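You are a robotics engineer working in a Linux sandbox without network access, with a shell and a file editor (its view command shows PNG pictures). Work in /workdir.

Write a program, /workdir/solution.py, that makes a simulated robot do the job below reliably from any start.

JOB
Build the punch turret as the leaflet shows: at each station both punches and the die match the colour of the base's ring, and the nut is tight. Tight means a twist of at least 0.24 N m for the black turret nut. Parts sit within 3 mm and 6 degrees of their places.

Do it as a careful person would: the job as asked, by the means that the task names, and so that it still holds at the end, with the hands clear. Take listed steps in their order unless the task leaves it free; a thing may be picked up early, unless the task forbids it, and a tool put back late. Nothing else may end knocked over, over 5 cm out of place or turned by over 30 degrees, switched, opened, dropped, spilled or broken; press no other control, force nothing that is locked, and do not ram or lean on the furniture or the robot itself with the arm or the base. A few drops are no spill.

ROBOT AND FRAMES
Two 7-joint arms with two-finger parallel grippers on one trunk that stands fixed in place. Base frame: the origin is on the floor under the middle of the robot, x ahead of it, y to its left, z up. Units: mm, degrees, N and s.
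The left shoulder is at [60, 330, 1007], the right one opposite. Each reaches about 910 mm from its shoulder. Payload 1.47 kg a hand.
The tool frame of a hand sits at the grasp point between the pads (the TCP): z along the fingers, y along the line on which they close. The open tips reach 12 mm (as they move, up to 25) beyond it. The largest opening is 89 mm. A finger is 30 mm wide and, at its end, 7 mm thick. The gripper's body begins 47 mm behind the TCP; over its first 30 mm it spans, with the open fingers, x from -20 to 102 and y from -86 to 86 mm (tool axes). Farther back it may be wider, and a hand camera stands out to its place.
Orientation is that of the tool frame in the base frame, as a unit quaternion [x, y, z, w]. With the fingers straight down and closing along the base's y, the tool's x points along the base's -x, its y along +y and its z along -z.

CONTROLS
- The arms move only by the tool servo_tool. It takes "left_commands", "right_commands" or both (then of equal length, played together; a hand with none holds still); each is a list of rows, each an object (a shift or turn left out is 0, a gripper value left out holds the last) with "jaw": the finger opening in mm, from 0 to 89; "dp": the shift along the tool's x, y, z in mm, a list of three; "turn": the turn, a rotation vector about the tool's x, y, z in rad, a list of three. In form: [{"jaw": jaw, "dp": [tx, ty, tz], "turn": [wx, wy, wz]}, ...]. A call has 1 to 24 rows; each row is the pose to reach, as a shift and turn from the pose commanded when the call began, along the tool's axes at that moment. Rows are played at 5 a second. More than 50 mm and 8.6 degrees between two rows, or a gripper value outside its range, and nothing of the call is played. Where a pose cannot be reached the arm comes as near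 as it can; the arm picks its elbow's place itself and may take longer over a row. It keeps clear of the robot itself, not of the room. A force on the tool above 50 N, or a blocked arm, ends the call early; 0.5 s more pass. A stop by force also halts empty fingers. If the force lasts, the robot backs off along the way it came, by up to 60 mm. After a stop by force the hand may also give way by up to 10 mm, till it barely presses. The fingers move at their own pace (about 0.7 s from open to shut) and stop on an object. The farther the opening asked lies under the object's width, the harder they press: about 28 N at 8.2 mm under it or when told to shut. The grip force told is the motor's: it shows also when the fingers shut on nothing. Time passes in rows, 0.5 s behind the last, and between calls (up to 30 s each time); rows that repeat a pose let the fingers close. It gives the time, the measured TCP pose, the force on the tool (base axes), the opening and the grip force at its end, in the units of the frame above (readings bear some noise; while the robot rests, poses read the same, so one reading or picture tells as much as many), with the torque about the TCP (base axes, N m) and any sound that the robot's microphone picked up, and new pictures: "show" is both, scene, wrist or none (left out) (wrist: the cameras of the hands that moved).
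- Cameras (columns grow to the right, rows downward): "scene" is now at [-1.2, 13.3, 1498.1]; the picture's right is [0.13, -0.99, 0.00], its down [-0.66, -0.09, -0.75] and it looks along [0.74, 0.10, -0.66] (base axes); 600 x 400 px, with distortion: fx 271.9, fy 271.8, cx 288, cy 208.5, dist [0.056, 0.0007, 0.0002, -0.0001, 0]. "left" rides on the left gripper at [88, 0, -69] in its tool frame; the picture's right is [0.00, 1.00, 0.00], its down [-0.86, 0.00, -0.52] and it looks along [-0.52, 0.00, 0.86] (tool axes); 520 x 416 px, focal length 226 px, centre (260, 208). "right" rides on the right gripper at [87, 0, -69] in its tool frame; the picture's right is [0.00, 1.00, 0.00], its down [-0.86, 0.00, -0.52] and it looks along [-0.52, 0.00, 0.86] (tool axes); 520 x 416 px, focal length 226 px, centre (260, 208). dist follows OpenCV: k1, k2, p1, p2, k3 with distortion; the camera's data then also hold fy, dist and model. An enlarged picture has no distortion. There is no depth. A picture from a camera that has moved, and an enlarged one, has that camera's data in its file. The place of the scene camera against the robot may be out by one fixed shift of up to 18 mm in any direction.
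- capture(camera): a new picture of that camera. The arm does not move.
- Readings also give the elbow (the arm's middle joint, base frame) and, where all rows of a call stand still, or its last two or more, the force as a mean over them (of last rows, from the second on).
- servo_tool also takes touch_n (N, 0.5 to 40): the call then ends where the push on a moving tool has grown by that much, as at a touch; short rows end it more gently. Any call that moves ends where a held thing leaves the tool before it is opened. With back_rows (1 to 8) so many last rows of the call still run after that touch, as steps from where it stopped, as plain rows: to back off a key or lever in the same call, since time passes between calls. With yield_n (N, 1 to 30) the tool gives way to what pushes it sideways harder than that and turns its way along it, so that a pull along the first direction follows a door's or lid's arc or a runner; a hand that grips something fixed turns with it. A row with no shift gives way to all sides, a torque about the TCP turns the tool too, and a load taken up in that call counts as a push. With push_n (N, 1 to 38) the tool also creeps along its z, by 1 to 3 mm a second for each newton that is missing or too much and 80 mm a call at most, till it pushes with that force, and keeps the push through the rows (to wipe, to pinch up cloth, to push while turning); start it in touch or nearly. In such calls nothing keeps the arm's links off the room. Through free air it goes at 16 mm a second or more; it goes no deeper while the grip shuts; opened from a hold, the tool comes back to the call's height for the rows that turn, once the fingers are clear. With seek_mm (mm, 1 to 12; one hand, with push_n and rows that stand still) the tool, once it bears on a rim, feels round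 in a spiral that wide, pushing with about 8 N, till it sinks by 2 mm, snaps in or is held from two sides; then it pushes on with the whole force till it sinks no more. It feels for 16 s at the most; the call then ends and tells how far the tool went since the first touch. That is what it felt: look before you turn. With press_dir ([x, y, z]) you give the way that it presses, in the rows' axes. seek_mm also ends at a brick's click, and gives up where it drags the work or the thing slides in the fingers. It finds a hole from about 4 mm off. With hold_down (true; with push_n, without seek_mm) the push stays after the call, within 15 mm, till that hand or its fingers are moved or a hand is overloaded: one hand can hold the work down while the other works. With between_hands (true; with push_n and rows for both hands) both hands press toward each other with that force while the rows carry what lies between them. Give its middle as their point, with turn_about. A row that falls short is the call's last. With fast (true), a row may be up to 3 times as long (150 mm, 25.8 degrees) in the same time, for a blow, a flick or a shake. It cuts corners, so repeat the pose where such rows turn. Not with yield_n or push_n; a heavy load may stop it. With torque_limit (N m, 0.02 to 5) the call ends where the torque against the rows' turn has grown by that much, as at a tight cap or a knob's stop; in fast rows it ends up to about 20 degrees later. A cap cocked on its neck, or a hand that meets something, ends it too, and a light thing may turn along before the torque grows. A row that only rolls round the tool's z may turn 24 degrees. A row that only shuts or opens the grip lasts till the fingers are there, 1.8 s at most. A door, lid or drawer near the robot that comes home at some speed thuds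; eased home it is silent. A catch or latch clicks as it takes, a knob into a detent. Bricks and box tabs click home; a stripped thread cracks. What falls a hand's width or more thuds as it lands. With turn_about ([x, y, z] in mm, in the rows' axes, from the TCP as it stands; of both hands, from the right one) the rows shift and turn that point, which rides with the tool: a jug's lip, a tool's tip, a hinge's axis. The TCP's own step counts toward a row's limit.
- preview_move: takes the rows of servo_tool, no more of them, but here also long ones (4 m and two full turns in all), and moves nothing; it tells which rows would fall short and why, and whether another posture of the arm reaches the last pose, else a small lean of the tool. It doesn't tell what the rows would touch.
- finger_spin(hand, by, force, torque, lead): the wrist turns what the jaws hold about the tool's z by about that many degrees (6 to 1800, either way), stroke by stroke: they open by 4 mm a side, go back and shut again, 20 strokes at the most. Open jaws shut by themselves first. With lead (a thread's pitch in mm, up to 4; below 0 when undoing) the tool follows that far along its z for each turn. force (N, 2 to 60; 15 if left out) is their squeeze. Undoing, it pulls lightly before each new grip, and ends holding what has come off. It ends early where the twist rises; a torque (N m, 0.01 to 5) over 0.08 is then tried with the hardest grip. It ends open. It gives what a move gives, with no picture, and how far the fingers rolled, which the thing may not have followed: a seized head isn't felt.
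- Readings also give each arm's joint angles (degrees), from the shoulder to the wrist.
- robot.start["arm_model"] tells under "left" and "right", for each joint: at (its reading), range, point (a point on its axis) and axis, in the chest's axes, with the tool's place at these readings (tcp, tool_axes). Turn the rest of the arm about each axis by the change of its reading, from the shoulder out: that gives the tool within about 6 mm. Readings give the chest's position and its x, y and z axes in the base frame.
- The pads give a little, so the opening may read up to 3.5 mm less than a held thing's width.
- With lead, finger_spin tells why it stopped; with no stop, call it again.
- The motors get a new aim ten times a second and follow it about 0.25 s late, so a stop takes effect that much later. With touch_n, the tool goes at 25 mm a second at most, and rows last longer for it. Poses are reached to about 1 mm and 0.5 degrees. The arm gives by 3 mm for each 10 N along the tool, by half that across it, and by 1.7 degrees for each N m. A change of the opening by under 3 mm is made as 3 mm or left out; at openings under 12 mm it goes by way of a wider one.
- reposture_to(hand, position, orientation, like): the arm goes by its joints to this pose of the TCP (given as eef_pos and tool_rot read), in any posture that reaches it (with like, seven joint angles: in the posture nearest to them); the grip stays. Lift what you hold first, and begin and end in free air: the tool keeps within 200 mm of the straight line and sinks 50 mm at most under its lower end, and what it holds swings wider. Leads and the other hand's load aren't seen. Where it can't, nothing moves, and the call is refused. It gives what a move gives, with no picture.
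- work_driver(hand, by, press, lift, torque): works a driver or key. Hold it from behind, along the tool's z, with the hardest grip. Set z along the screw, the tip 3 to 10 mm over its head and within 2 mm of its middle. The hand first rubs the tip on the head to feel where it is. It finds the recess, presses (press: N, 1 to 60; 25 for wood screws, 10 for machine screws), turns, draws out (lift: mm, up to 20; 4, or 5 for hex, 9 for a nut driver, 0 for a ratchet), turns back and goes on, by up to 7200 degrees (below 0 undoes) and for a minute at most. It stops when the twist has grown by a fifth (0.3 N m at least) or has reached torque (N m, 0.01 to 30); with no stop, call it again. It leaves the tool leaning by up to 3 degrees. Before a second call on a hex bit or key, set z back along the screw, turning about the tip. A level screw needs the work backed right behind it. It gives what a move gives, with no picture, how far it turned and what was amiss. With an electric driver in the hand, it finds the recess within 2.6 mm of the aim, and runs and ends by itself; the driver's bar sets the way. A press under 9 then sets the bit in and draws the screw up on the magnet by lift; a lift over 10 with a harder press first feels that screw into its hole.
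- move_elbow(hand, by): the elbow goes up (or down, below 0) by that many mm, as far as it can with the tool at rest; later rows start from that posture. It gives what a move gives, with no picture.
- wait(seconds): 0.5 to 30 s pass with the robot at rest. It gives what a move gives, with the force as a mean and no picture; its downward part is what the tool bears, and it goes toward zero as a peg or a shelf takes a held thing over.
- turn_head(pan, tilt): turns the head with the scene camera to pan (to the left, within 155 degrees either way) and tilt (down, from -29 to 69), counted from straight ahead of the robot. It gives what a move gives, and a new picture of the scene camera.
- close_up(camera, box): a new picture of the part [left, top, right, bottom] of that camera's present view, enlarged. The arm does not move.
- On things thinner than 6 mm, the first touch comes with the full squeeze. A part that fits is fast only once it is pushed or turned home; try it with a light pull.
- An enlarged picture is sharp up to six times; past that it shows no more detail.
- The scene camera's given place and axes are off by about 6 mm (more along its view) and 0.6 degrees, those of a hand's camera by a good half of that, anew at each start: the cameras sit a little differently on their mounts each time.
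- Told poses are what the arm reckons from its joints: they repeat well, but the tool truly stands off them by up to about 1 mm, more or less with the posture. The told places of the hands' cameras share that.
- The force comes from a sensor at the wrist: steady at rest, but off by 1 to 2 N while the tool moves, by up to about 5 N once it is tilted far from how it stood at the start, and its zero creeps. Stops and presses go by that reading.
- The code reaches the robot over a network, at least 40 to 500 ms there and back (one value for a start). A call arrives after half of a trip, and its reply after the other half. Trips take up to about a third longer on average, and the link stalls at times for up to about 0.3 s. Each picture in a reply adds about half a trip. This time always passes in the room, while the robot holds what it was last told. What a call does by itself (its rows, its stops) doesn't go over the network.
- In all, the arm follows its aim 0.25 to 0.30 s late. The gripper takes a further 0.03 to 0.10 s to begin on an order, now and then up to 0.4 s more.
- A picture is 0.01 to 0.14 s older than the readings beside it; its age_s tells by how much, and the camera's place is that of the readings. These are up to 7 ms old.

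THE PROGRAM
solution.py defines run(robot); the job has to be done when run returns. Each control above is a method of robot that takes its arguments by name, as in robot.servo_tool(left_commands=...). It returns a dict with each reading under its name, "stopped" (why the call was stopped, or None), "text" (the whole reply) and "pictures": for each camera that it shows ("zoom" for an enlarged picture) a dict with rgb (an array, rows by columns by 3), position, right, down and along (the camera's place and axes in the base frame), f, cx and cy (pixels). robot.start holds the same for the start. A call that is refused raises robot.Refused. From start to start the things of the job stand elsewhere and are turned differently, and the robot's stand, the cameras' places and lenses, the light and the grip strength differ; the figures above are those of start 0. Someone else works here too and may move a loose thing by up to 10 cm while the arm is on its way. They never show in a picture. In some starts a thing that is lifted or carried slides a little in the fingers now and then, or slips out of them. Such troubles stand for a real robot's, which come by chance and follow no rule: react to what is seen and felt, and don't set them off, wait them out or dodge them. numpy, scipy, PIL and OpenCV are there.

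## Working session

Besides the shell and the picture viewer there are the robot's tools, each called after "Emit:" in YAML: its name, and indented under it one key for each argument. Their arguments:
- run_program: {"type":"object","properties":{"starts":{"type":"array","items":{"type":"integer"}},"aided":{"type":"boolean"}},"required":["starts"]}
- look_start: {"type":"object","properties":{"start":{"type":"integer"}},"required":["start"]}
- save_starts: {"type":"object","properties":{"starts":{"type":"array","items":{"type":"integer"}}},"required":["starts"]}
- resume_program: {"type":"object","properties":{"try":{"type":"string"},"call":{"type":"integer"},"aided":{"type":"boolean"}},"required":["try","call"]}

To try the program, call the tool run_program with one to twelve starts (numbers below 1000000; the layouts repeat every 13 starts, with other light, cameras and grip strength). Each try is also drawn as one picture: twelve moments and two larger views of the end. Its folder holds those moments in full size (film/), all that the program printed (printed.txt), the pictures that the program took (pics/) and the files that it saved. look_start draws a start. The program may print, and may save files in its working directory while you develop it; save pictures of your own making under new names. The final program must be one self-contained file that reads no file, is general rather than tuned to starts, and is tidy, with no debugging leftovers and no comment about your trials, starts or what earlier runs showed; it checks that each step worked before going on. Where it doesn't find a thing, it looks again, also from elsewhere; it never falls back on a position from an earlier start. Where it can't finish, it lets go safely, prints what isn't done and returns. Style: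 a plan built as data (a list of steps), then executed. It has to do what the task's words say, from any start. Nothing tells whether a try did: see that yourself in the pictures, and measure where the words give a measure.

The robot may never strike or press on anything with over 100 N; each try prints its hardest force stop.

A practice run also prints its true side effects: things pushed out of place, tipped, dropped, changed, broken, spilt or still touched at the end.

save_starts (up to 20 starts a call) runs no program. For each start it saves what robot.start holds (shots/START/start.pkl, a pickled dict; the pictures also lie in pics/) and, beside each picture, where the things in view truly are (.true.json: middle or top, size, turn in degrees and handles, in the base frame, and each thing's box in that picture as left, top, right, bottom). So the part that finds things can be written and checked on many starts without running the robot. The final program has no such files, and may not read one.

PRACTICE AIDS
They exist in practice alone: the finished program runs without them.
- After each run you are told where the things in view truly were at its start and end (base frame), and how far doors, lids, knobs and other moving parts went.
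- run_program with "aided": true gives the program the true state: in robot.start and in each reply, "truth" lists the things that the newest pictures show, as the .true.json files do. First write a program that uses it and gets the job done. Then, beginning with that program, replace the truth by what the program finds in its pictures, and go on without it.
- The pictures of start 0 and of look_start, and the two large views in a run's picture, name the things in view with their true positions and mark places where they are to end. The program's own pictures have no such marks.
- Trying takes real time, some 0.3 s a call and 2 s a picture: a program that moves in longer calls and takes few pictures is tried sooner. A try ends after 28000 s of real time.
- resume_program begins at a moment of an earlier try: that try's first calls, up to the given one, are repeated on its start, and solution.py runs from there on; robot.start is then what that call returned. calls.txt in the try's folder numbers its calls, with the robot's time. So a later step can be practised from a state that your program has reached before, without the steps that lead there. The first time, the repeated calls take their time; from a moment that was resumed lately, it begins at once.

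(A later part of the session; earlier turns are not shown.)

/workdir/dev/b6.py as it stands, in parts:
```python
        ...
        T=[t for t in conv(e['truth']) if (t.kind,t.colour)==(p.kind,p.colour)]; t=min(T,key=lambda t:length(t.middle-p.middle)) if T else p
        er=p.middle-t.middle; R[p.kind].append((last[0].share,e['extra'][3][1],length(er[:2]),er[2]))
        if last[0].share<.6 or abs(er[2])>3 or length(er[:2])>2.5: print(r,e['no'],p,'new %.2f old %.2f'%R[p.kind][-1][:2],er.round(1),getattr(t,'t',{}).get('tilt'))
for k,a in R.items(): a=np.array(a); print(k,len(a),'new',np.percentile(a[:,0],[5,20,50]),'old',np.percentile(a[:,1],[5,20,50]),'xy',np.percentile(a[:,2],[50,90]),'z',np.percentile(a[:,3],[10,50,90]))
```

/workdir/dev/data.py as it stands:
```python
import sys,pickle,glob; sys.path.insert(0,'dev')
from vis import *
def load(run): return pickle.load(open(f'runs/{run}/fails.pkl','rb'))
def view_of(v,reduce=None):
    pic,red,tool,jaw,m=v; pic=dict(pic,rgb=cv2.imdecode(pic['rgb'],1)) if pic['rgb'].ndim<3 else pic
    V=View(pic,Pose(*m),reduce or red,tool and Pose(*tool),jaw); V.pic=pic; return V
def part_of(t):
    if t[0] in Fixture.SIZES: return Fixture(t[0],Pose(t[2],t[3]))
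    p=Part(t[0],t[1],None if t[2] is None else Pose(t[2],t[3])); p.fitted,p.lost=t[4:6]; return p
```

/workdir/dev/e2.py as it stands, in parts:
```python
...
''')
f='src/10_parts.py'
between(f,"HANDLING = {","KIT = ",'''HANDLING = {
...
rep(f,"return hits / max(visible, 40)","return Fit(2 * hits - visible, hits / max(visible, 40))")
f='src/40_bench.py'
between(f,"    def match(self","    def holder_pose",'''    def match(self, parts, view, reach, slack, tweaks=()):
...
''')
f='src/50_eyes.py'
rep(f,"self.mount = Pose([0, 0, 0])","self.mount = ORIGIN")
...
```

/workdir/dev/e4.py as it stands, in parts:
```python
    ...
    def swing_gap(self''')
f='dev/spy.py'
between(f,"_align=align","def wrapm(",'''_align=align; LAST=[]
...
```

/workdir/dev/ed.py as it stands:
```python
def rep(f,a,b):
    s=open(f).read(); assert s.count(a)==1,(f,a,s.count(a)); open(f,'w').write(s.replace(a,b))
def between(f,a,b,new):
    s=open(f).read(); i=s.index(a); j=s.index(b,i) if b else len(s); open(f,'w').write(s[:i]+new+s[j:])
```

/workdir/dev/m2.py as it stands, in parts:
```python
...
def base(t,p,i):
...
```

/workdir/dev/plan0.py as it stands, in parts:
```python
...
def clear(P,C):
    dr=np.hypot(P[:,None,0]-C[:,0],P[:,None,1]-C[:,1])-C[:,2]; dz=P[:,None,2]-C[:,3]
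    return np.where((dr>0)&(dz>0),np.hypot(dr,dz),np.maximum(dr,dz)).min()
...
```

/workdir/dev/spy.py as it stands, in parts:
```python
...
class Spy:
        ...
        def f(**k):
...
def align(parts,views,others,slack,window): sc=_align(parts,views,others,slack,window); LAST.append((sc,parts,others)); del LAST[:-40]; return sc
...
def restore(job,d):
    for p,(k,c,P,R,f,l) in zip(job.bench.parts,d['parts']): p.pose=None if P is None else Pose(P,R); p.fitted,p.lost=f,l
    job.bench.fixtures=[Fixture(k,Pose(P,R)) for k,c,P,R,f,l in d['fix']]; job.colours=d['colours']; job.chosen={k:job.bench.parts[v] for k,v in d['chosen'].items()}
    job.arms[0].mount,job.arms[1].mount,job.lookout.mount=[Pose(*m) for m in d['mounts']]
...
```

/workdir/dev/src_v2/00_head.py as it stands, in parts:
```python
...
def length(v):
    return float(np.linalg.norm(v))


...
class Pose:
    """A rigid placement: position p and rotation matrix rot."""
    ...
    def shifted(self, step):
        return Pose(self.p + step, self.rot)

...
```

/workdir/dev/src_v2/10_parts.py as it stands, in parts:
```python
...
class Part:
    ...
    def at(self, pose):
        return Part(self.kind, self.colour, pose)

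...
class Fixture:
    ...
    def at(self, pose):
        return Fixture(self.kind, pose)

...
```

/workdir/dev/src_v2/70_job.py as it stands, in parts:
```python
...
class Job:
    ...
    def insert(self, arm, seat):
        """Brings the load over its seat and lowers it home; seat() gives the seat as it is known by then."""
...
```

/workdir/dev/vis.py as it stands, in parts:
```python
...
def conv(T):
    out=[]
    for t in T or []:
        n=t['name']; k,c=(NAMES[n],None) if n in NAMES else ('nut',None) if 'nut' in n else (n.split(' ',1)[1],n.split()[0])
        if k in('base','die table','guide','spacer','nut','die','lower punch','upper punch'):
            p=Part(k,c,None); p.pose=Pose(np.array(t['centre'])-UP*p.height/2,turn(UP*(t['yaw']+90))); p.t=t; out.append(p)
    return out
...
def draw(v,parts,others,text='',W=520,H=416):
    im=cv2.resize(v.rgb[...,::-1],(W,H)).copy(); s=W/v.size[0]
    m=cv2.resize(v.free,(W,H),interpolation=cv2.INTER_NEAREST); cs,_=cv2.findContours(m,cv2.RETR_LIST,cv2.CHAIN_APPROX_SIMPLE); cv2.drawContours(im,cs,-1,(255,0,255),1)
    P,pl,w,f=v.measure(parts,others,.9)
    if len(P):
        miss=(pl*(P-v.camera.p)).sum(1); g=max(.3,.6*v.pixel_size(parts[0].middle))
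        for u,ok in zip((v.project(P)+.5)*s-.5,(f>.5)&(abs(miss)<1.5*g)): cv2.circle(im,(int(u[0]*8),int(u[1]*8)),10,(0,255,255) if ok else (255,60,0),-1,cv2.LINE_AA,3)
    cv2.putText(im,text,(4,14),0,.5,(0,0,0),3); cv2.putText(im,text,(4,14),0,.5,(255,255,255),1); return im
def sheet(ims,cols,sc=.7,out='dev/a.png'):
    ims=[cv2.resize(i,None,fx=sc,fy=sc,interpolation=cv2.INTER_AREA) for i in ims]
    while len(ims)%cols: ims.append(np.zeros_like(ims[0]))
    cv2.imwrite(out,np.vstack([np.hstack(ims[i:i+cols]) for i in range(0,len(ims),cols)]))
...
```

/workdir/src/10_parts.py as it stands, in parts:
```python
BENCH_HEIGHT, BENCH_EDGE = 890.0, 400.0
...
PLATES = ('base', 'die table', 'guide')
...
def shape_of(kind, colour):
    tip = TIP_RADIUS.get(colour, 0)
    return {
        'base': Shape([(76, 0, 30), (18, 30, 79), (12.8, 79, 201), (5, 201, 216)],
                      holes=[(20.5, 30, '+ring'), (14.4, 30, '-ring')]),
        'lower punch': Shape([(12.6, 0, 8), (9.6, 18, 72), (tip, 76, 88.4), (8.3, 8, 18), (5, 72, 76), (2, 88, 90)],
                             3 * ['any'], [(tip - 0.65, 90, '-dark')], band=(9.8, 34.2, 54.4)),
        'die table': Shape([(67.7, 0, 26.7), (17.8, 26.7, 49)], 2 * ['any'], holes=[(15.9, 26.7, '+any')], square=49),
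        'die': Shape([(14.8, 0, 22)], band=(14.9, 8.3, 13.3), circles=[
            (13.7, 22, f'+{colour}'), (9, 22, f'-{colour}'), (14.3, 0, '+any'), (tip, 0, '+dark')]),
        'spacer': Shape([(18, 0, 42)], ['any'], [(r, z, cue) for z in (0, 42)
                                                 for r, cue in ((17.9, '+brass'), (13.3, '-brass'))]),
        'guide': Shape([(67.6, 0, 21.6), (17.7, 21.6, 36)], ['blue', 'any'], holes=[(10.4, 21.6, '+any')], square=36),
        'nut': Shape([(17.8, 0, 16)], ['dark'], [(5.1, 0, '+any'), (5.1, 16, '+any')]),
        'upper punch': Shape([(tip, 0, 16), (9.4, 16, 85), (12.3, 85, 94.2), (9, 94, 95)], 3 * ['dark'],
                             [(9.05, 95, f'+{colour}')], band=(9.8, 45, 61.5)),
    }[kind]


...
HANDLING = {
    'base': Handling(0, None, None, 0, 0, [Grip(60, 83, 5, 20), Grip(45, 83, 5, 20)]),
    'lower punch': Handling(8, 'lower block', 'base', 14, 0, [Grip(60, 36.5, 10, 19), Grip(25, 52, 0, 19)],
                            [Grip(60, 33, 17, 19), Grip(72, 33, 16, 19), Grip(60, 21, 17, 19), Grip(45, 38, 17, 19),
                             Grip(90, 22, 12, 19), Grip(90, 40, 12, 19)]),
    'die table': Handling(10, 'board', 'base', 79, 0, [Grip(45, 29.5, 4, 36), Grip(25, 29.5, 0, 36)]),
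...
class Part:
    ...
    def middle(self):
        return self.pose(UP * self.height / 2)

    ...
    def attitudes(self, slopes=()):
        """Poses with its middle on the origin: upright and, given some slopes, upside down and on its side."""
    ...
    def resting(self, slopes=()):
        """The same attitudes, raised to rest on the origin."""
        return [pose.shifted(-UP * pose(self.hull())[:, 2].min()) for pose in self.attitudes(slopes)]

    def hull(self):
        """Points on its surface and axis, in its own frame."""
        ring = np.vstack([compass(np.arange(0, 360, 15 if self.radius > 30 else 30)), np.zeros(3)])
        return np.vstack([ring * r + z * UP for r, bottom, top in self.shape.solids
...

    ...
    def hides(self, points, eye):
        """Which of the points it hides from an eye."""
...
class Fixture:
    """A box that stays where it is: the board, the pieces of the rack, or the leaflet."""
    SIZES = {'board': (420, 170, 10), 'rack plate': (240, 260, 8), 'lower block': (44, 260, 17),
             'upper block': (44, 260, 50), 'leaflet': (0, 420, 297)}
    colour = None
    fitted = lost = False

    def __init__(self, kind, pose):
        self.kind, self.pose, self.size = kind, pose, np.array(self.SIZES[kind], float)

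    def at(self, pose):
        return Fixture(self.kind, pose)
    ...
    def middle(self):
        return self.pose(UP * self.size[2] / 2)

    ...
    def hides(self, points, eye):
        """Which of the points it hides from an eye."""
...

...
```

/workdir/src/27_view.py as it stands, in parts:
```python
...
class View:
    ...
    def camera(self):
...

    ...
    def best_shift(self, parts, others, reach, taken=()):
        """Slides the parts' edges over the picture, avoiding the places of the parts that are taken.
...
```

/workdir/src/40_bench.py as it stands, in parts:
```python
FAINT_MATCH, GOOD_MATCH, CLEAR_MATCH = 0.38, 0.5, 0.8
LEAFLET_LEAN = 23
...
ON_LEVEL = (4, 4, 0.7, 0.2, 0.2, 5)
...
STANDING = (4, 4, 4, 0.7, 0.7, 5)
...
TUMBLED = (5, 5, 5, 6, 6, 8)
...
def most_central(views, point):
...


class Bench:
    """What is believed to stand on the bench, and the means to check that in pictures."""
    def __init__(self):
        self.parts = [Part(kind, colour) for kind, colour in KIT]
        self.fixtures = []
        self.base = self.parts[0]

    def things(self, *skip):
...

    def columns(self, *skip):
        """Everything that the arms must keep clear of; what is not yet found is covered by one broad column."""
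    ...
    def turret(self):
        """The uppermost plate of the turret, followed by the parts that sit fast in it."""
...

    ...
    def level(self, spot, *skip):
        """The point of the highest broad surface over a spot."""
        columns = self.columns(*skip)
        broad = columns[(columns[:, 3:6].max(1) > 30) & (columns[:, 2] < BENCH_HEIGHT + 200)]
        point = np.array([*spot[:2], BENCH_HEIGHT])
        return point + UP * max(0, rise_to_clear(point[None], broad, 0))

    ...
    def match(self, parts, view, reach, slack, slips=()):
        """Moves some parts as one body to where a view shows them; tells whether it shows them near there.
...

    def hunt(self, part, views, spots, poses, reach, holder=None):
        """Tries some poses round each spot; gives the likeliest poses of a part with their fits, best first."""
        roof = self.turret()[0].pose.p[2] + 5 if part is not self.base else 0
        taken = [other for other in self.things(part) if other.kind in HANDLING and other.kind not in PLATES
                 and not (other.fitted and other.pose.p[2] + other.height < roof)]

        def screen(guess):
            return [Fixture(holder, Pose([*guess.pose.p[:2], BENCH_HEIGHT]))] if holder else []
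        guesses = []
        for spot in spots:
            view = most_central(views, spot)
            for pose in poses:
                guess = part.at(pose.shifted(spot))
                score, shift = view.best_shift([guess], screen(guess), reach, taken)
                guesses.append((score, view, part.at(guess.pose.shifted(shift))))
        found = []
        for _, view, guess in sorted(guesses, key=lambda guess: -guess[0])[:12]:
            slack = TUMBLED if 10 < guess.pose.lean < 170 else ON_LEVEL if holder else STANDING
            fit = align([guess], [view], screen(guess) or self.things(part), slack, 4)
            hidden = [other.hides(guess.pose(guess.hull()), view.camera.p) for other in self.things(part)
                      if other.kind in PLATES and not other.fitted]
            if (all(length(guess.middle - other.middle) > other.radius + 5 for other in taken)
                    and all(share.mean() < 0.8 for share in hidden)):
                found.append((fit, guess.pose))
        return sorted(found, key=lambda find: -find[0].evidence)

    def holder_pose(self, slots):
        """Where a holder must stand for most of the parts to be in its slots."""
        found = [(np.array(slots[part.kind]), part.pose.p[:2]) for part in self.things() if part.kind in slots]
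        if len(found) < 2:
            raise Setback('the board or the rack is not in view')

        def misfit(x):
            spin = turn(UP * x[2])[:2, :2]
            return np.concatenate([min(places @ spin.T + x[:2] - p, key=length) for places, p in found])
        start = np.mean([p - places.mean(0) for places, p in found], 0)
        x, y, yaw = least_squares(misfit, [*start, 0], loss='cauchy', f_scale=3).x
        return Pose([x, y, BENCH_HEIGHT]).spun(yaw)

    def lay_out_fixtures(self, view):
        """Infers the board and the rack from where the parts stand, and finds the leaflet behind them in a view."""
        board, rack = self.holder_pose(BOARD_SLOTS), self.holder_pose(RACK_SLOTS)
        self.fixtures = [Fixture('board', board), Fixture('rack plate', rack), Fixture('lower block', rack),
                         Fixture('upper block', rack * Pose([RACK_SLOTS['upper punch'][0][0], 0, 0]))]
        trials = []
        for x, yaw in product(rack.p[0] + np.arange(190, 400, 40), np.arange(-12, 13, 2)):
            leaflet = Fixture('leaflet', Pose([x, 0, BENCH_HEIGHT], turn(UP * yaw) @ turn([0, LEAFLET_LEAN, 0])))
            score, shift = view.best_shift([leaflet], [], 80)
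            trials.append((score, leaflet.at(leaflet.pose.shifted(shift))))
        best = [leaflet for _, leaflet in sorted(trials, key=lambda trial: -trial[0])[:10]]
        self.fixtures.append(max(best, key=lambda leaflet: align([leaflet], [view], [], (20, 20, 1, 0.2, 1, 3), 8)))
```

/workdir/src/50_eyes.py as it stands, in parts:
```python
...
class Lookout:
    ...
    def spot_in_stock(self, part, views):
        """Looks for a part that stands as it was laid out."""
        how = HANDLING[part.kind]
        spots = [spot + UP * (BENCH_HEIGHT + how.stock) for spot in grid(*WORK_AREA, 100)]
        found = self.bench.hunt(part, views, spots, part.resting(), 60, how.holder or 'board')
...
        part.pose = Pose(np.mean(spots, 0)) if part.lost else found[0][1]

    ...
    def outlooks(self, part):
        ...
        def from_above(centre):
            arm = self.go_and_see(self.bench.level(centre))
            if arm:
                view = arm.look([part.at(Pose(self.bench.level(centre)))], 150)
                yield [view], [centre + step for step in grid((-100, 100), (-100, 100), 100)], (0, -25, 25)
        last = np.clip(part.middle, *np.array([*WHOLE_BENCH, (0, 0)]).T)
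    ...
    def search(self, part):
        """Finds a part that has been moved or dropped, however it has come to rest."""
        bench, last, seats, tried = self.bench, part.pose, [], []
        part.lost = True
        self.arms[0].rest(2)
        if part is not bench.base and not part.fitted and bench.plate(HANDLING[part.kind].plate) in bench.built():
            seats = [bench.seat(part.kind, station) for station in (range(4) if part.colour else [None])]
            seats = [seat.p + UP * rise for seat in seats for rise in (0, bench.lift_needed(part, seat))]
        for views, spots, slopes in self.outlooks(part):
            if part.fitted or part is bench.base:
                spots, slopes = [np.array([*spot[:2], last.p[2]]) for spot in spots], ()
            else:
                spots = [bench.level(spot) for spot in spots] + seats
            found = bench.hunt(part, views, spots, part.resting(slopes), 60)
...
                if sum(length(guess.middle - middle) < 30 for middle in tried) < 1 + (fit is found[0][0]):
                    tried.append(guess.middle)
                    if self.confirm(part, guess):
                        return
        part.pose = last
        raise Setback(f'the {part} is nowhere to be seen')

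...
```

```bash
cd /workdir; sed -i "s/e\['extra'\]\[3\]\[1\]/np.ravel(e['extra'][3])[-1]/" dev/b6.py; python3 dev/b6.py
```

```text
026_start0 0 base new 0.99 old 1.00 [-2.5  0.1  8.6] 0
026_start0 1 base new 0.99 old 1.00 [-1.5  1.7  8.1] 0
026_start0 2 base new 0.99 old 1.00 [-1.8 -4.   8.2] 0
026_start0 3 base new 0.99 old 1.00 [-3.3 -1.3  8.4] 0
026_start0 4 base new 1.00 old 1.00 [-1.8  0.7  8.6] 0
026_start0 5 base new 0.99 old 1.00 [-3.6 -4.5  7.4] 0
026_start0 6 base new 0.97 old 1.00 [ 4.9 -2.8 -7.4] 0
026_start0 7 base new 0.98 old 0.99 [-0.1 -8.1 -5.4] 0
026_start0 8 base new 0.98 old 0.99 [ 6.2  4.2 -5. ] 0
026_start0 9 base new 0.98 old 1.00 [ 6.8 -3.1 -5.6] 0
026_start0 10 base new 0.98 old 1.00 [ 2.1 -5.3 -7.6] 0
026_start0 11 base new 0.98 old 0.99 [-3.7  1.3  4. ] 0
026_start0 27 green lower punch new 0.67 old 0.71 [-1.   1.2  3.5] 0
026_start2 0 base new 0.97 old 0.98 [1.4 4.9 8. ] 0
026_start2 1 base new 0.98 old 1.00 [-0.4  2.2  9.2] 0
026_start2 2 base new 0.98 old 0.99 [-2.   2.7  8.1] 0
026_start2 3 base new 0.99 old 1.00 [-1.8  3.6  8.5] 0
026_start2 4 base new 0.99 old 1.00 [3.6 2.8 9.3] 0
026_start2 5 base new 0.98 old 1.00 [-2.1  2.1  8.4] 0
026_start2 6 base new 0.98 old 1.00 [-0.9 -2.1  5.8] 0
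026_start2 7 base new 0.98 old 1.00 [-0.9 -0.6  5.9] 0
026_start2 8 base new 0.99 old 1.00 [-1.1 -2.2  6. ] 0
026_start2 9 base new 0.99 old 1.00 [-1.6 -1.3  5.6] 0
026_start2 10 base new 0.98 old 1.00 [-1.9 -2.   5.6] 0
026_start2 11 base new 0.98 old 1.00 [ 7.5 -0.4 10.8] 0
026_start2 14 base new 0.94 old 0.96 [-1.   2.7  1.9] 0
026_start2 15 base new 0.97 old 0.99 [-1.   2.9  2.3] 0
026_start2 16 green lower punch new 0.82 old 0.83 [-0.5  3.4  2.1] 0
026_start2 17 green lower punch new 0.77 old 0.73 [-0.2  2.9  2.1] 0
026_start2 18 green lower punch new 0.31 old 0.52 [-1.   2.4 27.3] 1Traceback (most recent call last):
  File "/workdir/dev/b6.py", line 11, in <module>
    reach,slack=e['extra'][1]; last.clear(); ok=B.match(own,view_of(e['views'][0]),reach,slack); p=own[0]
    ^^^^^^^^^^^
ValueError: too many values to unpack (expected 2)
```

```bash
cd /workdir; sed -i "s/reach,slack=e\['extra'\]\[1\];/reach,slack=e['extra'][1][:2];/; s/if last\[0\].share<.6 or abs(er\[2\])>3 or length(er\[:2\])>2.5:/if last[0].share<.6 or p.kind!='base' and (abs(er[2])>3 or length(er[:2])>2.5):/" dev/b6.py; python3 dev/b6.py 026_start0 027_start3 027_start4
```

```text
026_start0 27 green lower punch new 0.67 old 0.71 [-1.   1.2  3.5] 0
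027_start3 34 green lower punch new 0.21 old 0.86 [ 0.4  1.1 -7.4] 9
027_start3 36 green lower punch new 0.39 old 0.91 [-0.7  2.   1.8] 10
027_start3 64 red lower punch new 0.40 old 0.78 [  1.1  -0.7 -15.2] 0
027_start3 65 red lower punch new 0.38 old 0.72 [  0.6   0.5 -19.1] 17
027_start3 67 red lower punch new 0.48 old 0.75 [  2.1   1.4 -10. ] 9
027_start3 69 red lower punch new 0.32 old 0.68 [  1.2   2.  -27.4] 9
027_start3 71 red lower punch new 0.31 old 0.33 [ 6.9 21.1 -0.7] 30
027_start3 109 red lower punch new 0.59 old 0.65 [ 0.4 -0.2 -0.2] 0
027_start3 115 die table new 0.55 old 0.79 [ 1.2  0.4 -1.8] 1
027_start3 117 die table new 0.59 old 0.78 [ 0.7  0.9 -1.4] 1
027_start3 118 base new 0.00 old 0.00 [0.8 0.6 0.3] 0
027_start3 120 base new 0.00 old 0.00 [0.8 0.6 0.3] 0
027_start3 126 die table new 0.55 old 0.71 [-0.9  0.1  0.5] 0
027_start3 128 die table new 0.59 old 0.86 [-1.2  0.3 -0.2] 0
027_start3 136 die table new 0.55 old 0.78 [1.1 0.2 0.2] 0
027_start3 146 die table new 0.59 old 0.81 [1.  0.3 0.3] 0
027_start3 193 spacer new 0.94 old 1.00 [-2.6  1.8  0.5] 13
027_start3 195 spacer new 0.96 old 0.94 [2.7 0.3 0.2] 1
027_start3 204 die table new 0.00 old 0.00 [1.  0.9 0.7] 0
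027_start3 206 die table new 0.00 old 0.00 [1.  0.9 0.7] 0
027_start3 219 nut new 0.58 old 0.67 [0. 0. 0.] None
027_start3 234 green upper punch new 0.87 old 0.88 [-0.8  2.4 -1.3] 1
027_start3 237 green upper punch new 0.92 old 0.98 [-2.1  3.5 -1.9] 2
027_start3 239 green upper punch new 0.91 old 0.97 [-1.9  3.3 -1.9] 4
027_start3 249 green upper punch new 0.81 old 0.90 [ 3.5 -2.2 -2.1] 4
027_start4 41 green lower punch new 0.33 old 0.83 [ -0.    0.1 -13.3] 0
027_start4 42 green lower punch new 0.36 old 0.80 [  1.4  -1.  -23.8] 0
027_start4 43 green lower punch new 0.35 old 0.80 [ -1.6   2.4 -23.7] 10
027_start4 45 green lower punch new 0.39 old 0.59 [ -1.5   1.4 -24.3] 10
027_start4 54 green lower punch new 0.25 old 0.68 [-0.8  0.2 -0.8] 93
027_start4 62 green lower punch new 0.16 old 0.85 [ 0.5 -0.6  4.6] 74
027_start4 64 green lower punch new 0.23 old 0.73 [-2.1  1.5  0.9] 9
027_start4 78 green lower punch new 0.45 old 0.80 [ -1.7   1.2 -21.3] 10
027_start4 80 green lower punch new 0.17 old 0.80 [ -1.9   1.6 -31.8] 10
027_start4 82 green lower punch new 0.15 old 0.42 [-19.7   1.9   0.2] 29
base 97 new [0.85 0.96 0.98] old [0.86 0.98 0.99] xy [1.33 4.55] z [-5.12 -0.02  5.19]
lower punch 117 new [0.3  0.64 0.72] old [0.66 0.76 0.83] xy [1.12 1.75] z [-2.19 -0.    1.68]
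die table 30 new [0.25 0.59 0.69] old [0.32 0.8  0.87] xy [1.14 1.31] z [-0.87  0.31  0.65]
die 38 new [0.96 0.98 0.99] old [0.82 0.96 0.97] xy [1.06 1.54] z [-0.29  0.3   1.98]
spacer 8 new [0.91 0.94 0.96] old [0.95 0.96 1.  ] xy [1.43 2.87] z [0.05 0.3  0.62]
guide 25 new [0.72 0.74 0.76] old [0.81 0.85 0.89] xy [1.07 1.31] z [-0.54  0.08  0.37]
nut 8 new [0.65 0.77 0.78] old [0.75 0.94 1.  ] xy [0. 0.] z [0. 0. 0.]
upper punch 30 new [0.79 0.83 0.89] old [0.82 0.85 0.91] xy [1.09 2.64] z [-1.36 -0.17  0.42]
```

```bash
cd /workdir; cat > dev/b7.py <<'E'
"""overlay of logged matches, replayed: run no... ; 'r' = start from the logged result"""
from b2 import *
B=Bench(); ims=[]; _al=G['align']; last=[]
def al(*a): f=_al(*a); last.append((f,a[0])); return f
G['align']=al
for a in sys.argv[1:]:
    if '_' in a: L=load(a); continue
    e=[e for e in L if e['no']==int(a.strip('r')) and e['tag']=='match'][0]
    own=[part_of(p) for p in e['extra'][4 if 'r' in a else 0]]; v=view_of(e['views'][0]); v.rgb=v.pic['rgb']; B.parts=[part_of(p) for i,p in enumerate(e['parts']) if i not in e['idx']]; B.fixtures=[part_of(p) for p in e['fixtures']]
    reach,slack=e['extra'][1][:2]; last.clear(); B.match(own,v,reach,slack); f,cp=last[0]
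    ims.append(draw(v,cp,B.things(),f'{a} {f.share:.2f} {f.evidence:.0f}'))
sheet(ims,4,1)
E
python3 dev/b7.py 027_start4 54 54r 62r 64r 027_start3 115 126 136 219
```

```text
(no output)
```

View /workdir/dev/a.png

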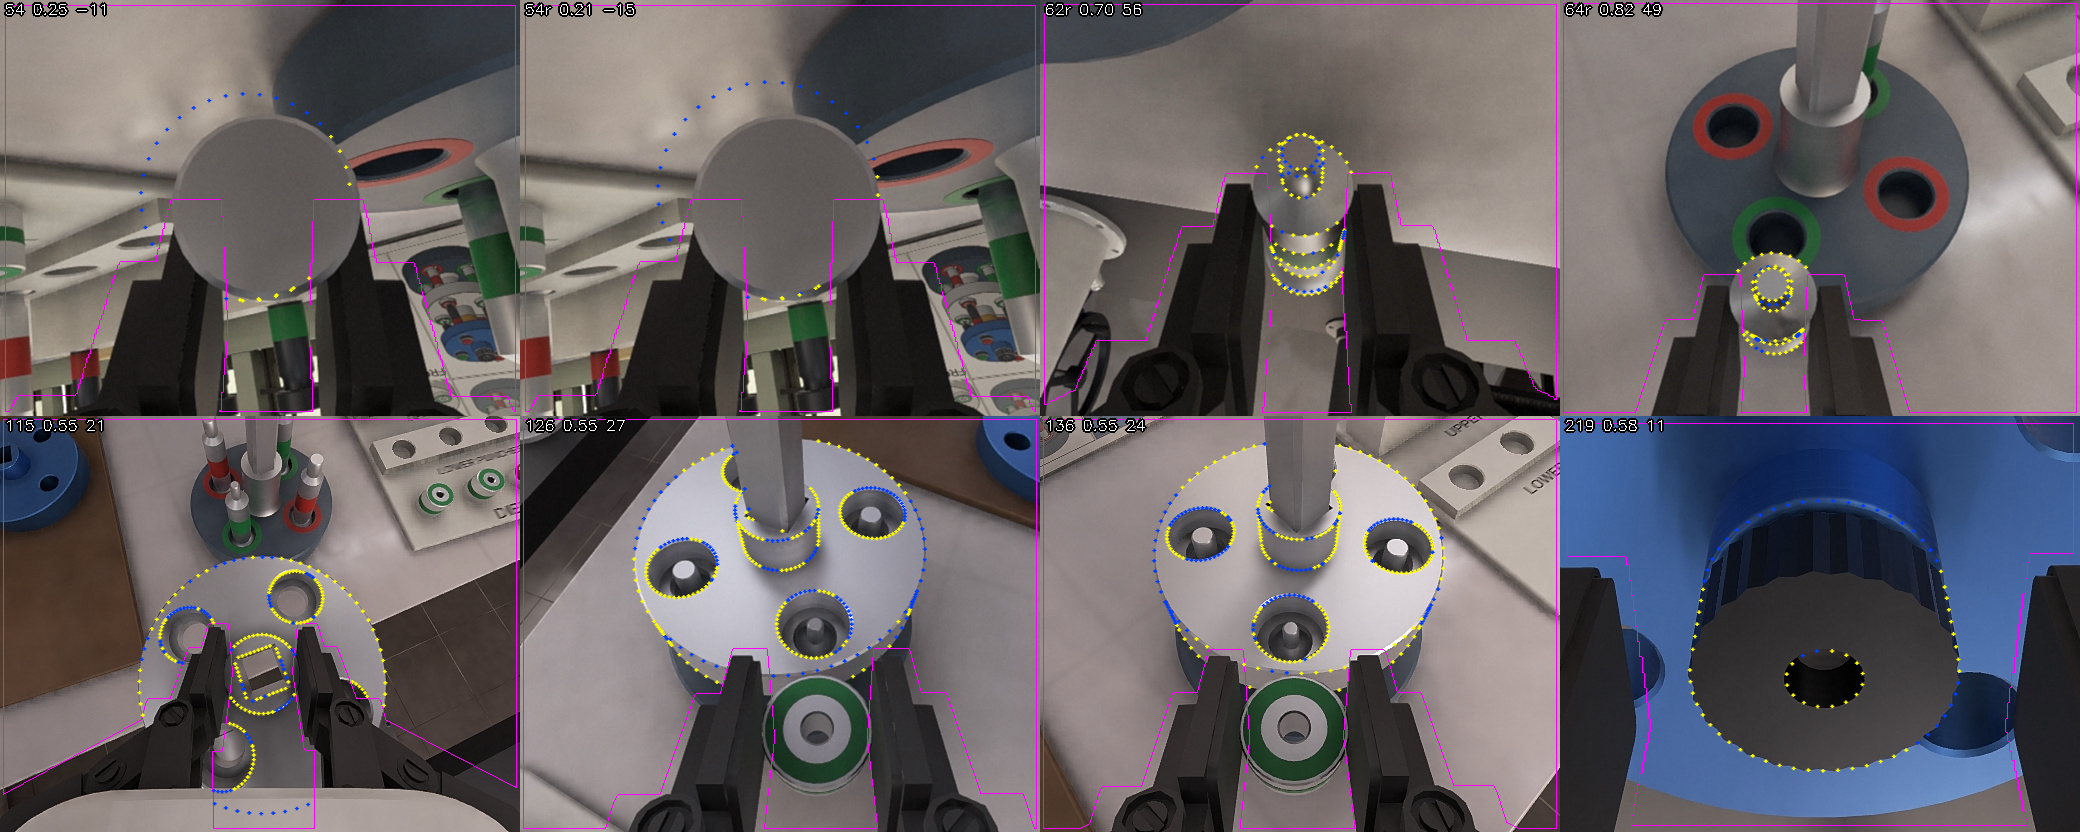

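```bash
cd /workdir; cat > dev/b8.py <<'E'
"""replay of logged hunts: run [no...]"""
from b2 import *
import time
B=Bench(); ims=[]; r=sys.argv[1]; want=[int(a) for a in sys.argv[2:]]
for e in load(r):
    if e['tag']!='hunt' or want and e['no'] not in want: continue
    B.parts=[part_of(p) for p in e['parts']]; B.base=B.parts[0]; B.fixtures=[part_of(p) for p in e['fixtures']]; part=B.parts[e['idx'][0]]; V=[view_of(v) for v in e['views']]; spots,reach=e['extra']
    poses=part.attitudes(range(-60,61,15)) if len(spots)==1 else part.resting((0,) if len(V)>1 else (0,-25,25))
    if len(V)>1 and not want: continue
    t0=time.time(); F=B.hunt(part,V,spots,poses,reach)
    T=[t for t in conv(e['truth']) if (t.kind,t.colour)==(part.kind,part.colour)]
    def tag(b): d=min([length(t.middle-part.at(b).middle) for t in T]+[999]); return 'TRUE' if d<8 else ''
    print(e['no'],part,len(spots),f'{time.time()-t0:.0f}s',[(round(float(a.share),2),int(a.evidence),np.int32(part.at(b).middle.round()).tolist(),round(b.lean),tag(b)) for a,b in F[:3]],flush=True)
    g=part.at(F[0][1] if F else part.pose); v=most_central(V,g.middle); v.rgb=v.pic['rgb']; ims.append(draw(v,[g],B.things(part),str(e['no'])))
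sheet(ims[:12],4,1)
E
grep -n "hunt" runs/027_start4/log.txt | cut -c1-170 | head -40; python3 dev/b8.py 027_start3 72 174 88 89 90 91 97 181
```

```text
68:  [47] hunt #193 green lower punch [(0.68, 96, [493, 53, 898], 89), (0.6, 46, [489, 56, 907], 112)] [([493, 54, 901], 93), ([614, 54, 949], 0)]
69:  [48] hunt #196 green lower punch [(0.76, 137, [492, 54, 901], 92), (0.75, 133, [492, 54, 901], 92)] [([493, 54, 901], 93), ([614, 54, 949], 0)]
70:  [49] hunt #199 green lower punch [(0.82, 161, [493, 53, 899], 91), (0.62, 57, [491, 54, 899], 87)] [([493, 54, 901], 93), ([614, 54, 949], 0)]
80:  [55] hunt #231 green lower punch [(0.37, -23, [555, 28, 1025], 63), (0.32, -26, [588, 60, 1025], 65)] [([461, 31, 901], 93), ([614, 54, 949], 0)]
81:  [56] hunt #243 green lower punch [(0.75, 126, [460, 31, 901], 92), (0.83, 42, [938, -176, 1084], 88)] [([461, 31, 901], 93), ([614, 54, 949], 0)]
82:  [57] hunt #246 green lower punch [(0.8, 155, [461, 31, 899], 93), (0.75, 129, [461, 31, 899], 90)] [([461, 31, 901], 93), ([614, 54, 949], 0)]
83:  [58] hunt #249 green lower punch [(0.82, 170, [460, 31, 901], 94), (0.81, 164, [460, 31, 900], 94)] [([461, 31, 901], 93), ([614, 54, 949], 0)]
117:  [83] hunt #337 green lower punch [(0.0, 0, [417, 297, 912], 115), (0.0, 0, [422, 278, 912], 115)] [([570, 123, 949], 29), ([614, 54, 949], 0)]
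118:  [84] hunt #349 green lower punch [(0.81, 40, [938, -176, 1084], 88), (0.81, 40, [936, -176, 1084], 88)] [([570, 123, 949], 29), ([614, 54, 949], 0)]
119:  [85] hunt #352 green lower punch [(0.58, 13, [922, -206, 1080], 29), (0.61, 11, [915, -171, 1086], 150)] [([570, 123, 949], 29), ([614, 54, 949], 0)]
121:  [86] hunt #355 green lower punch [(0.56, 23, [929, -117, 1120], 30), (0.62, 21, [935, -109, 1121], 32)] [([570, 123, 949], 29), ([614, 54, 949], 0)]
123:  [87] hunt #358 green lower punch [(0.73, 30, [956, -100, 1087], 148), (0.67, 23, [958, -119, 1084], 149)] [([570, 123, 949], 29), ([614, 54, 949], 0)]
125:  [88] hunt #362 green lower punch [(0.4, 14, [600, 27, 1007], 93), (0.25, -49, [588, 103, 1017], 125)] [([570, 123, 949], 29), ([614, 54, 949], 0)]
126:  [89] hunt #366 green lower punch [(0.7, 24, [618, 123, 953], 0), (0.0, 0, [501, 178, 935], 0)] [([570, 123, 949], 29), ([614, 54, 949], 0)]
127:  [90] hunt #370 green lower punch [(0.42, -35, [610, 126, 959], 1), (0.38, -45, [610, 123, 959], 152)] [([570, 123, 949], 29), ([614, 54, 949], 0)]
128:  [91] hunt #373 green lower punch [(0.69, 61, [605, 139, 956], 30), (0.66, 53, [609, 139, 952], 30)] [([570, 123, 949], 29), ([614, 54, 949], 0)]
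129:  [92] hunt #376 green lower punch [(0.88, 164, [568, 124, 952], 28), (0.87, 162, [568, 124, 952], 28)] [([570, 123, 949], 29), ([614, 54, 949], 0)]
134:  [95] hunt #391 green lower punch [(0.6, 37, [565, 122, 952], 0), (0.53, 13, [566, 122, 964], 1)] [([569, 121, 949], 28), ([614, 54, 949], 0)]
135:  [96] hunt #394 green lower punch [(0.93, 200, [568, 121, 953], 28), (0.9, 195, [568, 121, 955], 28)] [([569, 121, 949], 28), ([614, 54, 949], 0)]
136:  [97] hunt #397 green lower punch [(0.91, 190, [568, 122, 951], 29), (0.85, 167, [568, 123, 952], 28)] [([569, 121, 949], 28), ([614, 54, 949], 0)]
72 red lower punch 17 9s [(0.0, 0, [498, 300, 903], 90, ''), (0.0, 0, [507, 287, 920], 65, ''), (0.09, -21, [502, 290, 913], 114, '')]
88 red lower punch 17 9s [(0.39, -33, [620, 110, 928], 112, ''), (0.38, -41, [617, 111, 934], 65, ''), (0.27, -58, [623, 108, 925], 113, '')]
89 red lower punch 17 5s [(0.0, 0, [618, 69, 927], 115, ''), (0.0, 0, [654, 204, 903], 90, ''), (0.0, 0, [658, 189, 920], 65, '')]
90 red lower punch 17 6s [(0.02, 0, [613, 155, 934], 65, ''), (0.26, -10, [591, 83, 934], 65, ''), (0.25, -20, [593, 86, 934], 66, '')]
91 red lower punch 17 7s [(0.0, 0, [539, 134, 916], 90, ''), (0.0, 0, [578, 74, 1006], 90, ''), (0.21, -22, [586, 100, 916], 90, '')]
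97 red lower punch 17 6s [(0.35, -8, [606, 122, 934], 66, ''), (0.4, -10, [561, 104, 932], 89, ''), (0.3, -11, [628, 142, 934], 64, '')]
174 red die 17 3s [(0.0, 0, [646, 120, 905], 90, ''), (0.0, 0, [644, 112, 905], 90, ''), (0.0, 0, [642, 115, 908], 115, '')]
181 red die 17 3s [(0.99, 151, [616, 127, 992], 0, 'TRUE'), (0.66, 44, [618, 117, 999], 74, ''), (0.6, 11, [615, 132, 1011], 115, '')]
```

View /workdir/dev/a.png

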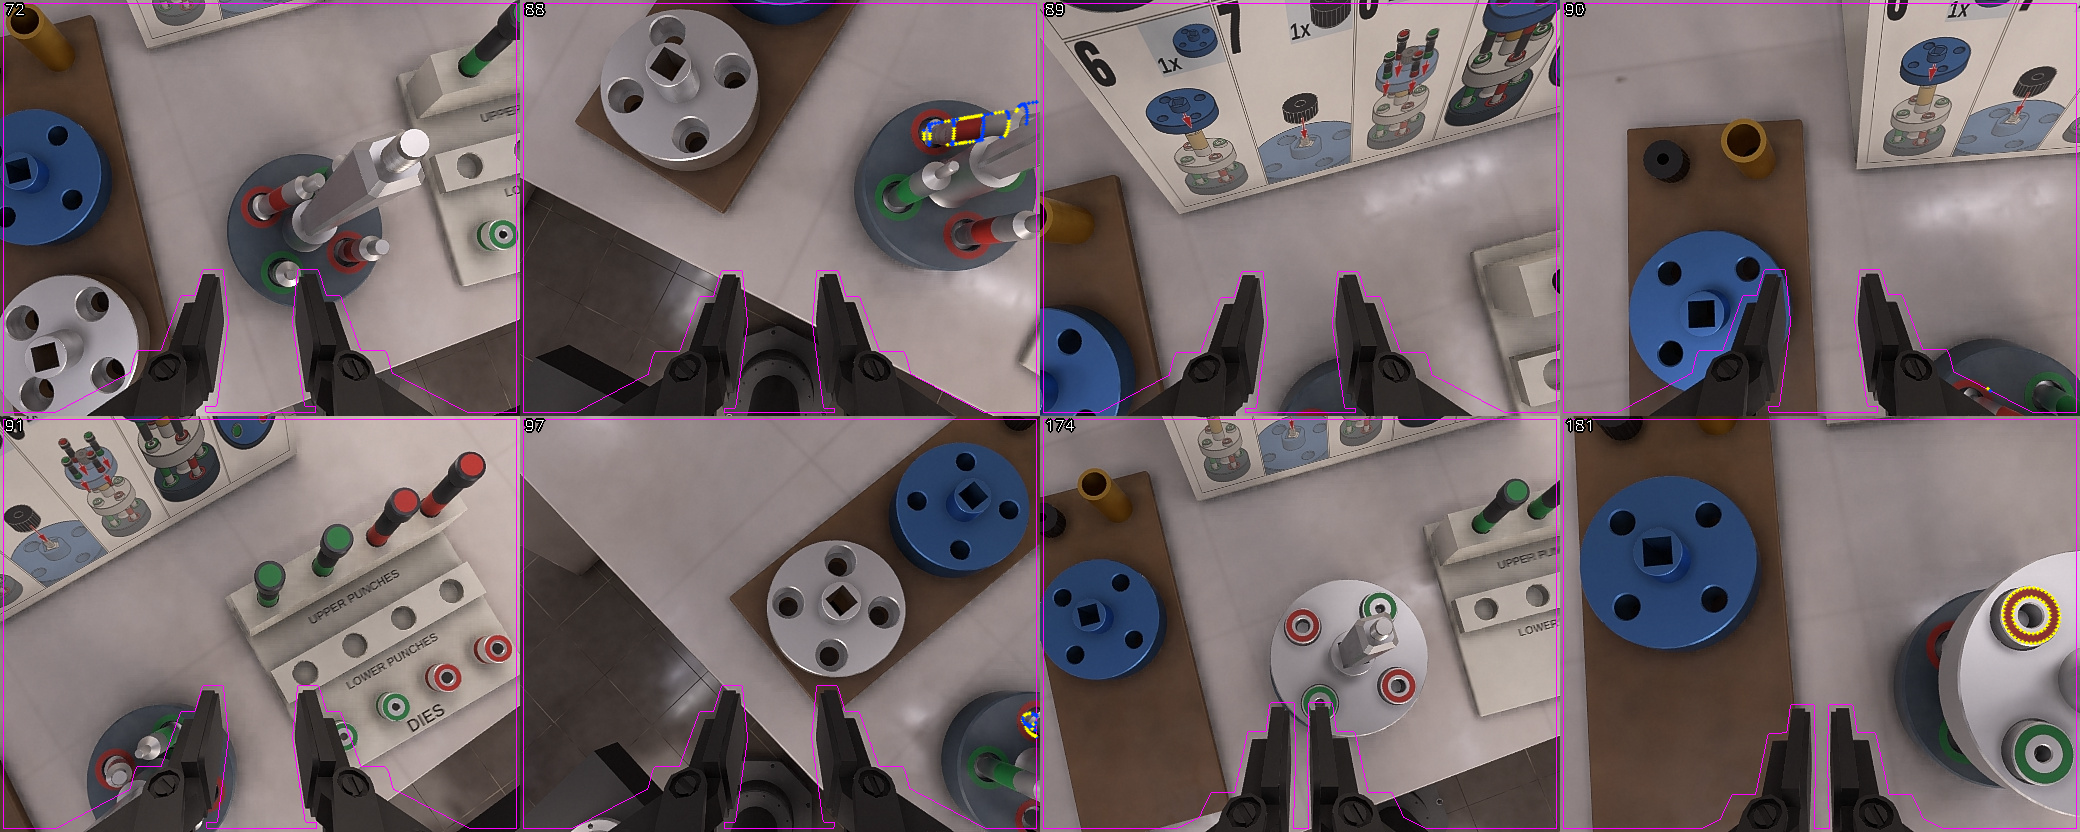

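```bash
cd /workdir; python3 - <<'E'
import sys; sys.path.insert(0,'dev')
from ed import *
f='src/40_bench.py'
between(f,"    def hunt(self","    def holder_pose",'''    def hunt(self, part, views, spots, poses, reach, holder=None):
        """Tries some poses round each spot; gives the likeliest poses of a part with their fits, best first."""
        others, roof = self.things(part), self.turret()[0].kind
        taken = [other for other in others if other.kind in HANDLING and other.kind not in PLATES
                 and not (other.fitted and HANDLING[other.kind].plate != roof)]

        def screen(guess):
            return [Fixture(holder, Pose([*guess.pose.p[:2], BENCH_HEIGHT]))] if holder else []
        guesses = []
        for spot in spots:
            view = most_central(views, spot)
            for pose in poses:
                guess = part.at(pose.shifted(spot))
                score, shift = view.best_shift([guess], screen(guess), reach, taken)
                guesses.append((score, view, part.at(guess.pose.shifted(shift))))
        found, tried = [], []
        for _, view, guess in sorted(guesses, key=lambda guess: -guess[0])[:300]:
            points = guess.pose(guess.hull())
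            hidden = np.any([other.hides(points, view.camera.p) for other in others] + [points[:, 2] < 0], 0)
            if hidden.mean() < 0.75 and sum(length(guess.middle - middle) < 20 for middle in tried) < 6:
                tried.append(guess.middle)
                slack = TUMBLED if 10 < guess.pose.lean < 170 else ON_LEVEL if holder else STANDING
                fit = align([guess], [view], screen(guess) or others, slack, 4)
                if fit.share > FAINT_MATCH and all(length(guess.middle - other.middle) > other.radius + 5
                                                   for other in taken):
                    found.append((fit, guess.pose))
            if len(tried) == 18:
                break
        return sorted(found, key=lambda find: -find[0].evidence)

''')
rep(f,"""        columns = self.columns(*skip)
        broad =""","""        columns = self.columns(self.leaflet, *skip)
        broad =""")
rep(f,"        self.fixtures = []\n","        self.fixtures, self.leaflet = [], None\n")
rep(f,"""        self.fixtures.append(max(best, key=lambda leaflet: align([leaflet], [view], [], (20, 20, 1, 0.2, 1, 3), 8)))
""","""        self.leaflet = max(best, key=lambda leaflet: align([leaflet], [view], [], (20, 20, 1, 0.2, 1, 3), 8))
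        self.fixtures.append(self.leaflet)
""")
rep(f,"FAINT_MATCH, GOOD_MATCH, CLEAR_MATCH = 0.38, 0.5, 0.8","FAINT_MATCH, GOOD_MATCH, CLEAR_MATCH = 0.35, 0.46, 0.8")
f='src/10_parts.py'
rep(f,"'leaflet': (0, 420, 297)","'leaflet': (2, 420, 297)")
rep(f,"[(tip - 0.65, 90, '-dark')]","[(tip - 0.65, 90, '-dark'), (11.8, 0, '+any')]")
f='src/50_eyes.py'
rep(f,"part.lost = not found or found[0][0].share < FAINT_MATCH","part.lost = not found")
rep(f,"for fit, guess in [(fit, part.at(pose)) for fit, pose in found if fit.share > FAINT_MATCH]:","for fit, guess in [(fit, part.at(pose)) for fit, pose in found]:")
rep(f,"(0, -25, 25)","(0, -25, 25, -60)")
rep('dev/b8.py',"(0,-25,25)","(0,-25,25,-60)")
rep('dev/b8.py',"if len(V)>1 and not want: continue","B.leaflet=B.fixtures[-1]; spots=[s if s[2]<1000 or len(spots)==1 or length((s-B.base.pose.p)[:2])<60 else B.level(s) for s in spots]\n    if len(V)>1 and not want: continue")
rep('dev/spy.py',"job.colours=d['colours'];","job.bench.leaflet=(job.bench.fixtures or [None])[-1]; job.colours=d['colours'];")
E
python3 dev/b8.py 027_start4 > dev/o1.txt & python3 dev/b8.py 027_start3 | cut -c1-190; wait; cut -c1-190 dev/o1.txt
```

```text
72 red lower punch 17 11s [(0.66, 61, [609, 110, 949], 29, 'TRUE'), (0.65, 59, [609, 110, 949], 29, 'TRUE'), (0.6, 39, [607, 111, 956], 28, 'TRUE')]
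74 red lower punch 1 2s []
75 red lower punch 1 3s []
76 red lower punch 1 3s [(0.75, 26, [855, -75, 904], 72, '')]
77 red lower punch 1 3s []
78 red lower punch 17 10s [(0.69, 57, [606, 110, 950], 30, 'TRUE'), (0.69, 56, [606, 110, 950], 30, 'TRUE'), (0.61, 38, [606, 107, 960], 29, '')]
79 red lower punch 1 2s [(0.45, -10, [601, 78, 910], 153, '')]
80 red lower punch 1 3s [(0.38, -20, [590, 80, 909], 120, ''), (0.37, -21, [585, 76, 911], 114, ''), (0.38, -25, [548, 67, 920], 145, '')]
81 red lower punch 1 3s [(0.41, -11, [610, 62, 923], 40, ''), (0.36, -15, [607, 58, 919], 32, '')]
82 red lower punch 17 10s [(0.74, 94, [609, 110, 949], 29, 'TRUE'), (0.74, 93, [609, 110, 949], 29, 'TRUE'), (0.42, -34, [609, 115, 953], 36, 'TRUE')]
83 red lower punch 1 2s [(0.38, -31, [586, 110, 1020], 26, ''), (0.38, -31, [586, 110, 1020], 26, '')]
84 red lower punch 1 2s [(0.4, -18, [571, 124, 1017], 153, ''), (0.38, -18, [566, 122, 1018], 152, ''), (0.36, -20, [570, 124, 1018], 152, '')]
85 red lower punch 1 2s []
86 red lower punch 1 2s []
87 red lower punch 17 10s [(0.36, -37, [597, 133, 936], 29, '')]
88 red lower punch 17 9s [(0.69, 55, [609, 111, 948], 29, 'TRUE'), (0.69, 53, [609, 111, 948], 29, 'TRUE'), (0.69, 53, [610, 110, 947], 30, 'TRUE')]
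89 red lower punch 17 6s []
90 red lower punch 17 7s []
91 red lower punch 17 7s [(0.65, 27, [608, 110, 949], 30, 'TRUE'), (0.6, 15, [606, 111, 949], 30, 'TRUE'), (0.48, -3, [574, -188, 944], 29, '')]
92 red lower punch 17 8s []
93 red lower punch 1 2s []
94 red lower punch 1 3s [(0.37, -22, [560, 121, 1020], 152, '')]
95 red lower punch 1 2s [(0.4, -18, [553, 116, 1018], 150, ''), (0.39, -21, [560, 143, 1018], 31, ''), (0.36, -26, [555, 147, 1025], 31, '')]
96 red lower punch 17 7s [(0.66, 15, [603, 126, 917], 79, ''), (0.53, 14, [604, 128, 951], 61, ''), (0.61, 13, [599, 134, 949], 63, '')]
97 red lower punch 17 7s [(0.45, 5, [617, 129, 943], 115, ''), (0.43, 4, [611, 125, 943], 115, ''), (0.42, 3, [621, 134, 944], 116, '')]
98 red lower punch 17 6s []
99 red lower punch 17 6s [(0.7, 16, [621, 127, 935], 56, ''), (0.62, 14, [611, 142, 936], 49, ''), (0.6, 12, [619, 132, 936], 54, '')]
100 red lower punch 1 2s [(0.72, 84, [609, 110, 947], 30, 'TRUE'), (0.73, 83, [609, 110, 947], 30, 'TRUE'), (0.5, 0, [609, 111, 943], 34, 'TRUE')]
101 red lower punch 1 2s [(0.78, 77, [608, 110, 950], 29, 'TRUE'), (0.77, 73, [608, 110, 949], 29, 'TRUE'), (0.78, 72, [609, 110, 949], 29, 'TRUE')]
174 red die 17 3s [(1.0, 166, [616, 127, 990], 0, 'TRUE'), (0.99, 164, [621, 126, 993], 29, 'TRUE'), (0.99, 163, [620, 125, 993], 29, 'TRUE')]
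176 red die 1 1s []
177 red die 1 1s []
178 red die 1 1s [(0.39, -12, [517, 58, 997], 147, ''), (0.39, -12, [511, 56, 998], 180, ''), (0.37, -14, [517, 59, 998], 147, '')]
179 red die 1 1s []
180 red die 17 4s [(0.99, 152, [613, 128, 991], 0, 'TRUE'), (0.98, 149, [613, 127, 992], 2, 'TRUE'), (0.65, 43, [611, 137, 998], 67, '')]
181 red die 17 3s [(0.99, 151, [616, 127, 992], 0, 'TRUE'), (0.69, 58, [617, 118, 1002], 76, ''), (0.68, 51, [618, 117, 999], 75, '')]
182 red die 1 1s [(0.99, 166, [615, 127, 992], 0, 'TRUE'), (0.99, 164, [619, 126, 993], 24, 'TRUE'), (0.99, 164, [619, 126, 993], 25, 'TRUE')]
183 red die 1 1s [(1.0, 155, [616, 127, 992], 0, 'TRUE'), (0.72, 66, [621, 118, 997], 66, ''), (0.54, 12, [623, 114, 995], 75, '')]
47 green lower punch 17 11s [(0.48, -7, [494, 53, 896], 91, 'TRUE'), (0.44, -27, [493, 53, 896], 92, 'TRUE'), (0.4, -42, [491, 55, 900], 84, 'TRUE')]
48 green lower punch 1 3s [(0.66, 72, [493, 54, 898], 93, 'TRUE'), (0.63, 55, [494, 53, 895], 87, 'TRUE'), (0.6, 40, [492, 55, 895], 86, 'TRUE')]
49 green lower punch 1 3s [(0.62, 54, [493, 52, 897], 92, 'TRUE'), (0.5, 0, [493, 52, 895], 88, 'TRUE'), (0.37, -59, [493, 52, 897], 91, 'TRUE')]
55 green lower punch 17 11s [(0.53, 11, [461, 30, 894], 93, 'TRUE'), (0.48, -8, [459, 31, 896], 83, 'TRUE'), (0.41, -39, [461, 30, 896], 88, 'TRUE')]
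57 green lower punch 1 3s [(0.61, 48, [461, 30, 895], 91, 'TRUE'), (0.58, 31, [462, 30, 894], 86, 'TRUE'), (0.55, 20, [459, 30, 896], 88, 'TRUE')]
58 green lower punch 1 3s [(0.7, 76, [461, 28, 895], 89, 'TRUE'), (0.67, 69, [461, 28, 895], 90, 'TRUE'), (0.67, 67, [461, 28, 895], 90, 'TRUE')]
83 green lower punch 17 10s [(0.62, 45, [569, 123, 950], 28, 'TRUE'), (0.61, 45, [569, 123, 950], 28, 'TRUE'), (0.56, 24, [568, 124, 954], 27, 'TRUE')]
85 green lower punch 1 2s []
86 green lower punch 1 2s []
87 green lower punch 1 2s []
88 green lower punch 17 9s [(0.62, 47, [569, 123, 949], 27, 'TRUE'), (0.62, 47, [569, 123, 949], 27, 'TRUE'), (0.54, 16, [573, 124, 942], 29, 'TRUE')]
89 green lower punch 17 9s [(0.59, 8, [570, 123, 950], 30, 'TRUE'), (0.59, 7, [570, 123, 950], 30, 'TRUE'), (0.51, 1, [570, 124, 950], 28, 'TRUE')]
90 green lower punch 1 3s []
91 green lower punch 1 2s [(0.4, -16, [606, 140, 955], 30, '')]
92 green lower punch 1 3s [(0.77, 98, [569, 123, 950], 28, 'TRUE'), (0.77, 98, [569, 123, 950], 28, 'TRUE'), (0.76, 94, [569, 123, 949], 29, 'TRUE')]
95 green lower punch 17 9s [(0.61, 42, [568, 121, 951], 27, 'TRUE'), (0.6, 39, [568, 121, 951], 28, 'TRUE'), (0.54, 16, [567, 122, 956], 26, 'TRUE')]
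96 green lower punch 1 3s [(0.76, 103, [569, 121, 950], 28, 'TRUE'), (0.77, 102, [569, 121, 950], 28, 'TRUE'), (0.76, 101, [569, 121, 950], 28, 'TRUE')]
97 green lower punch 1 2s [(0.71, 81, [569, 122, 950], 27, 'TRUE'), (0.71, 80, [569, 122, 950], 27, 'TRUE'), (0.71, 80, [569, 121, 950], 27, 'TRUE')]
```

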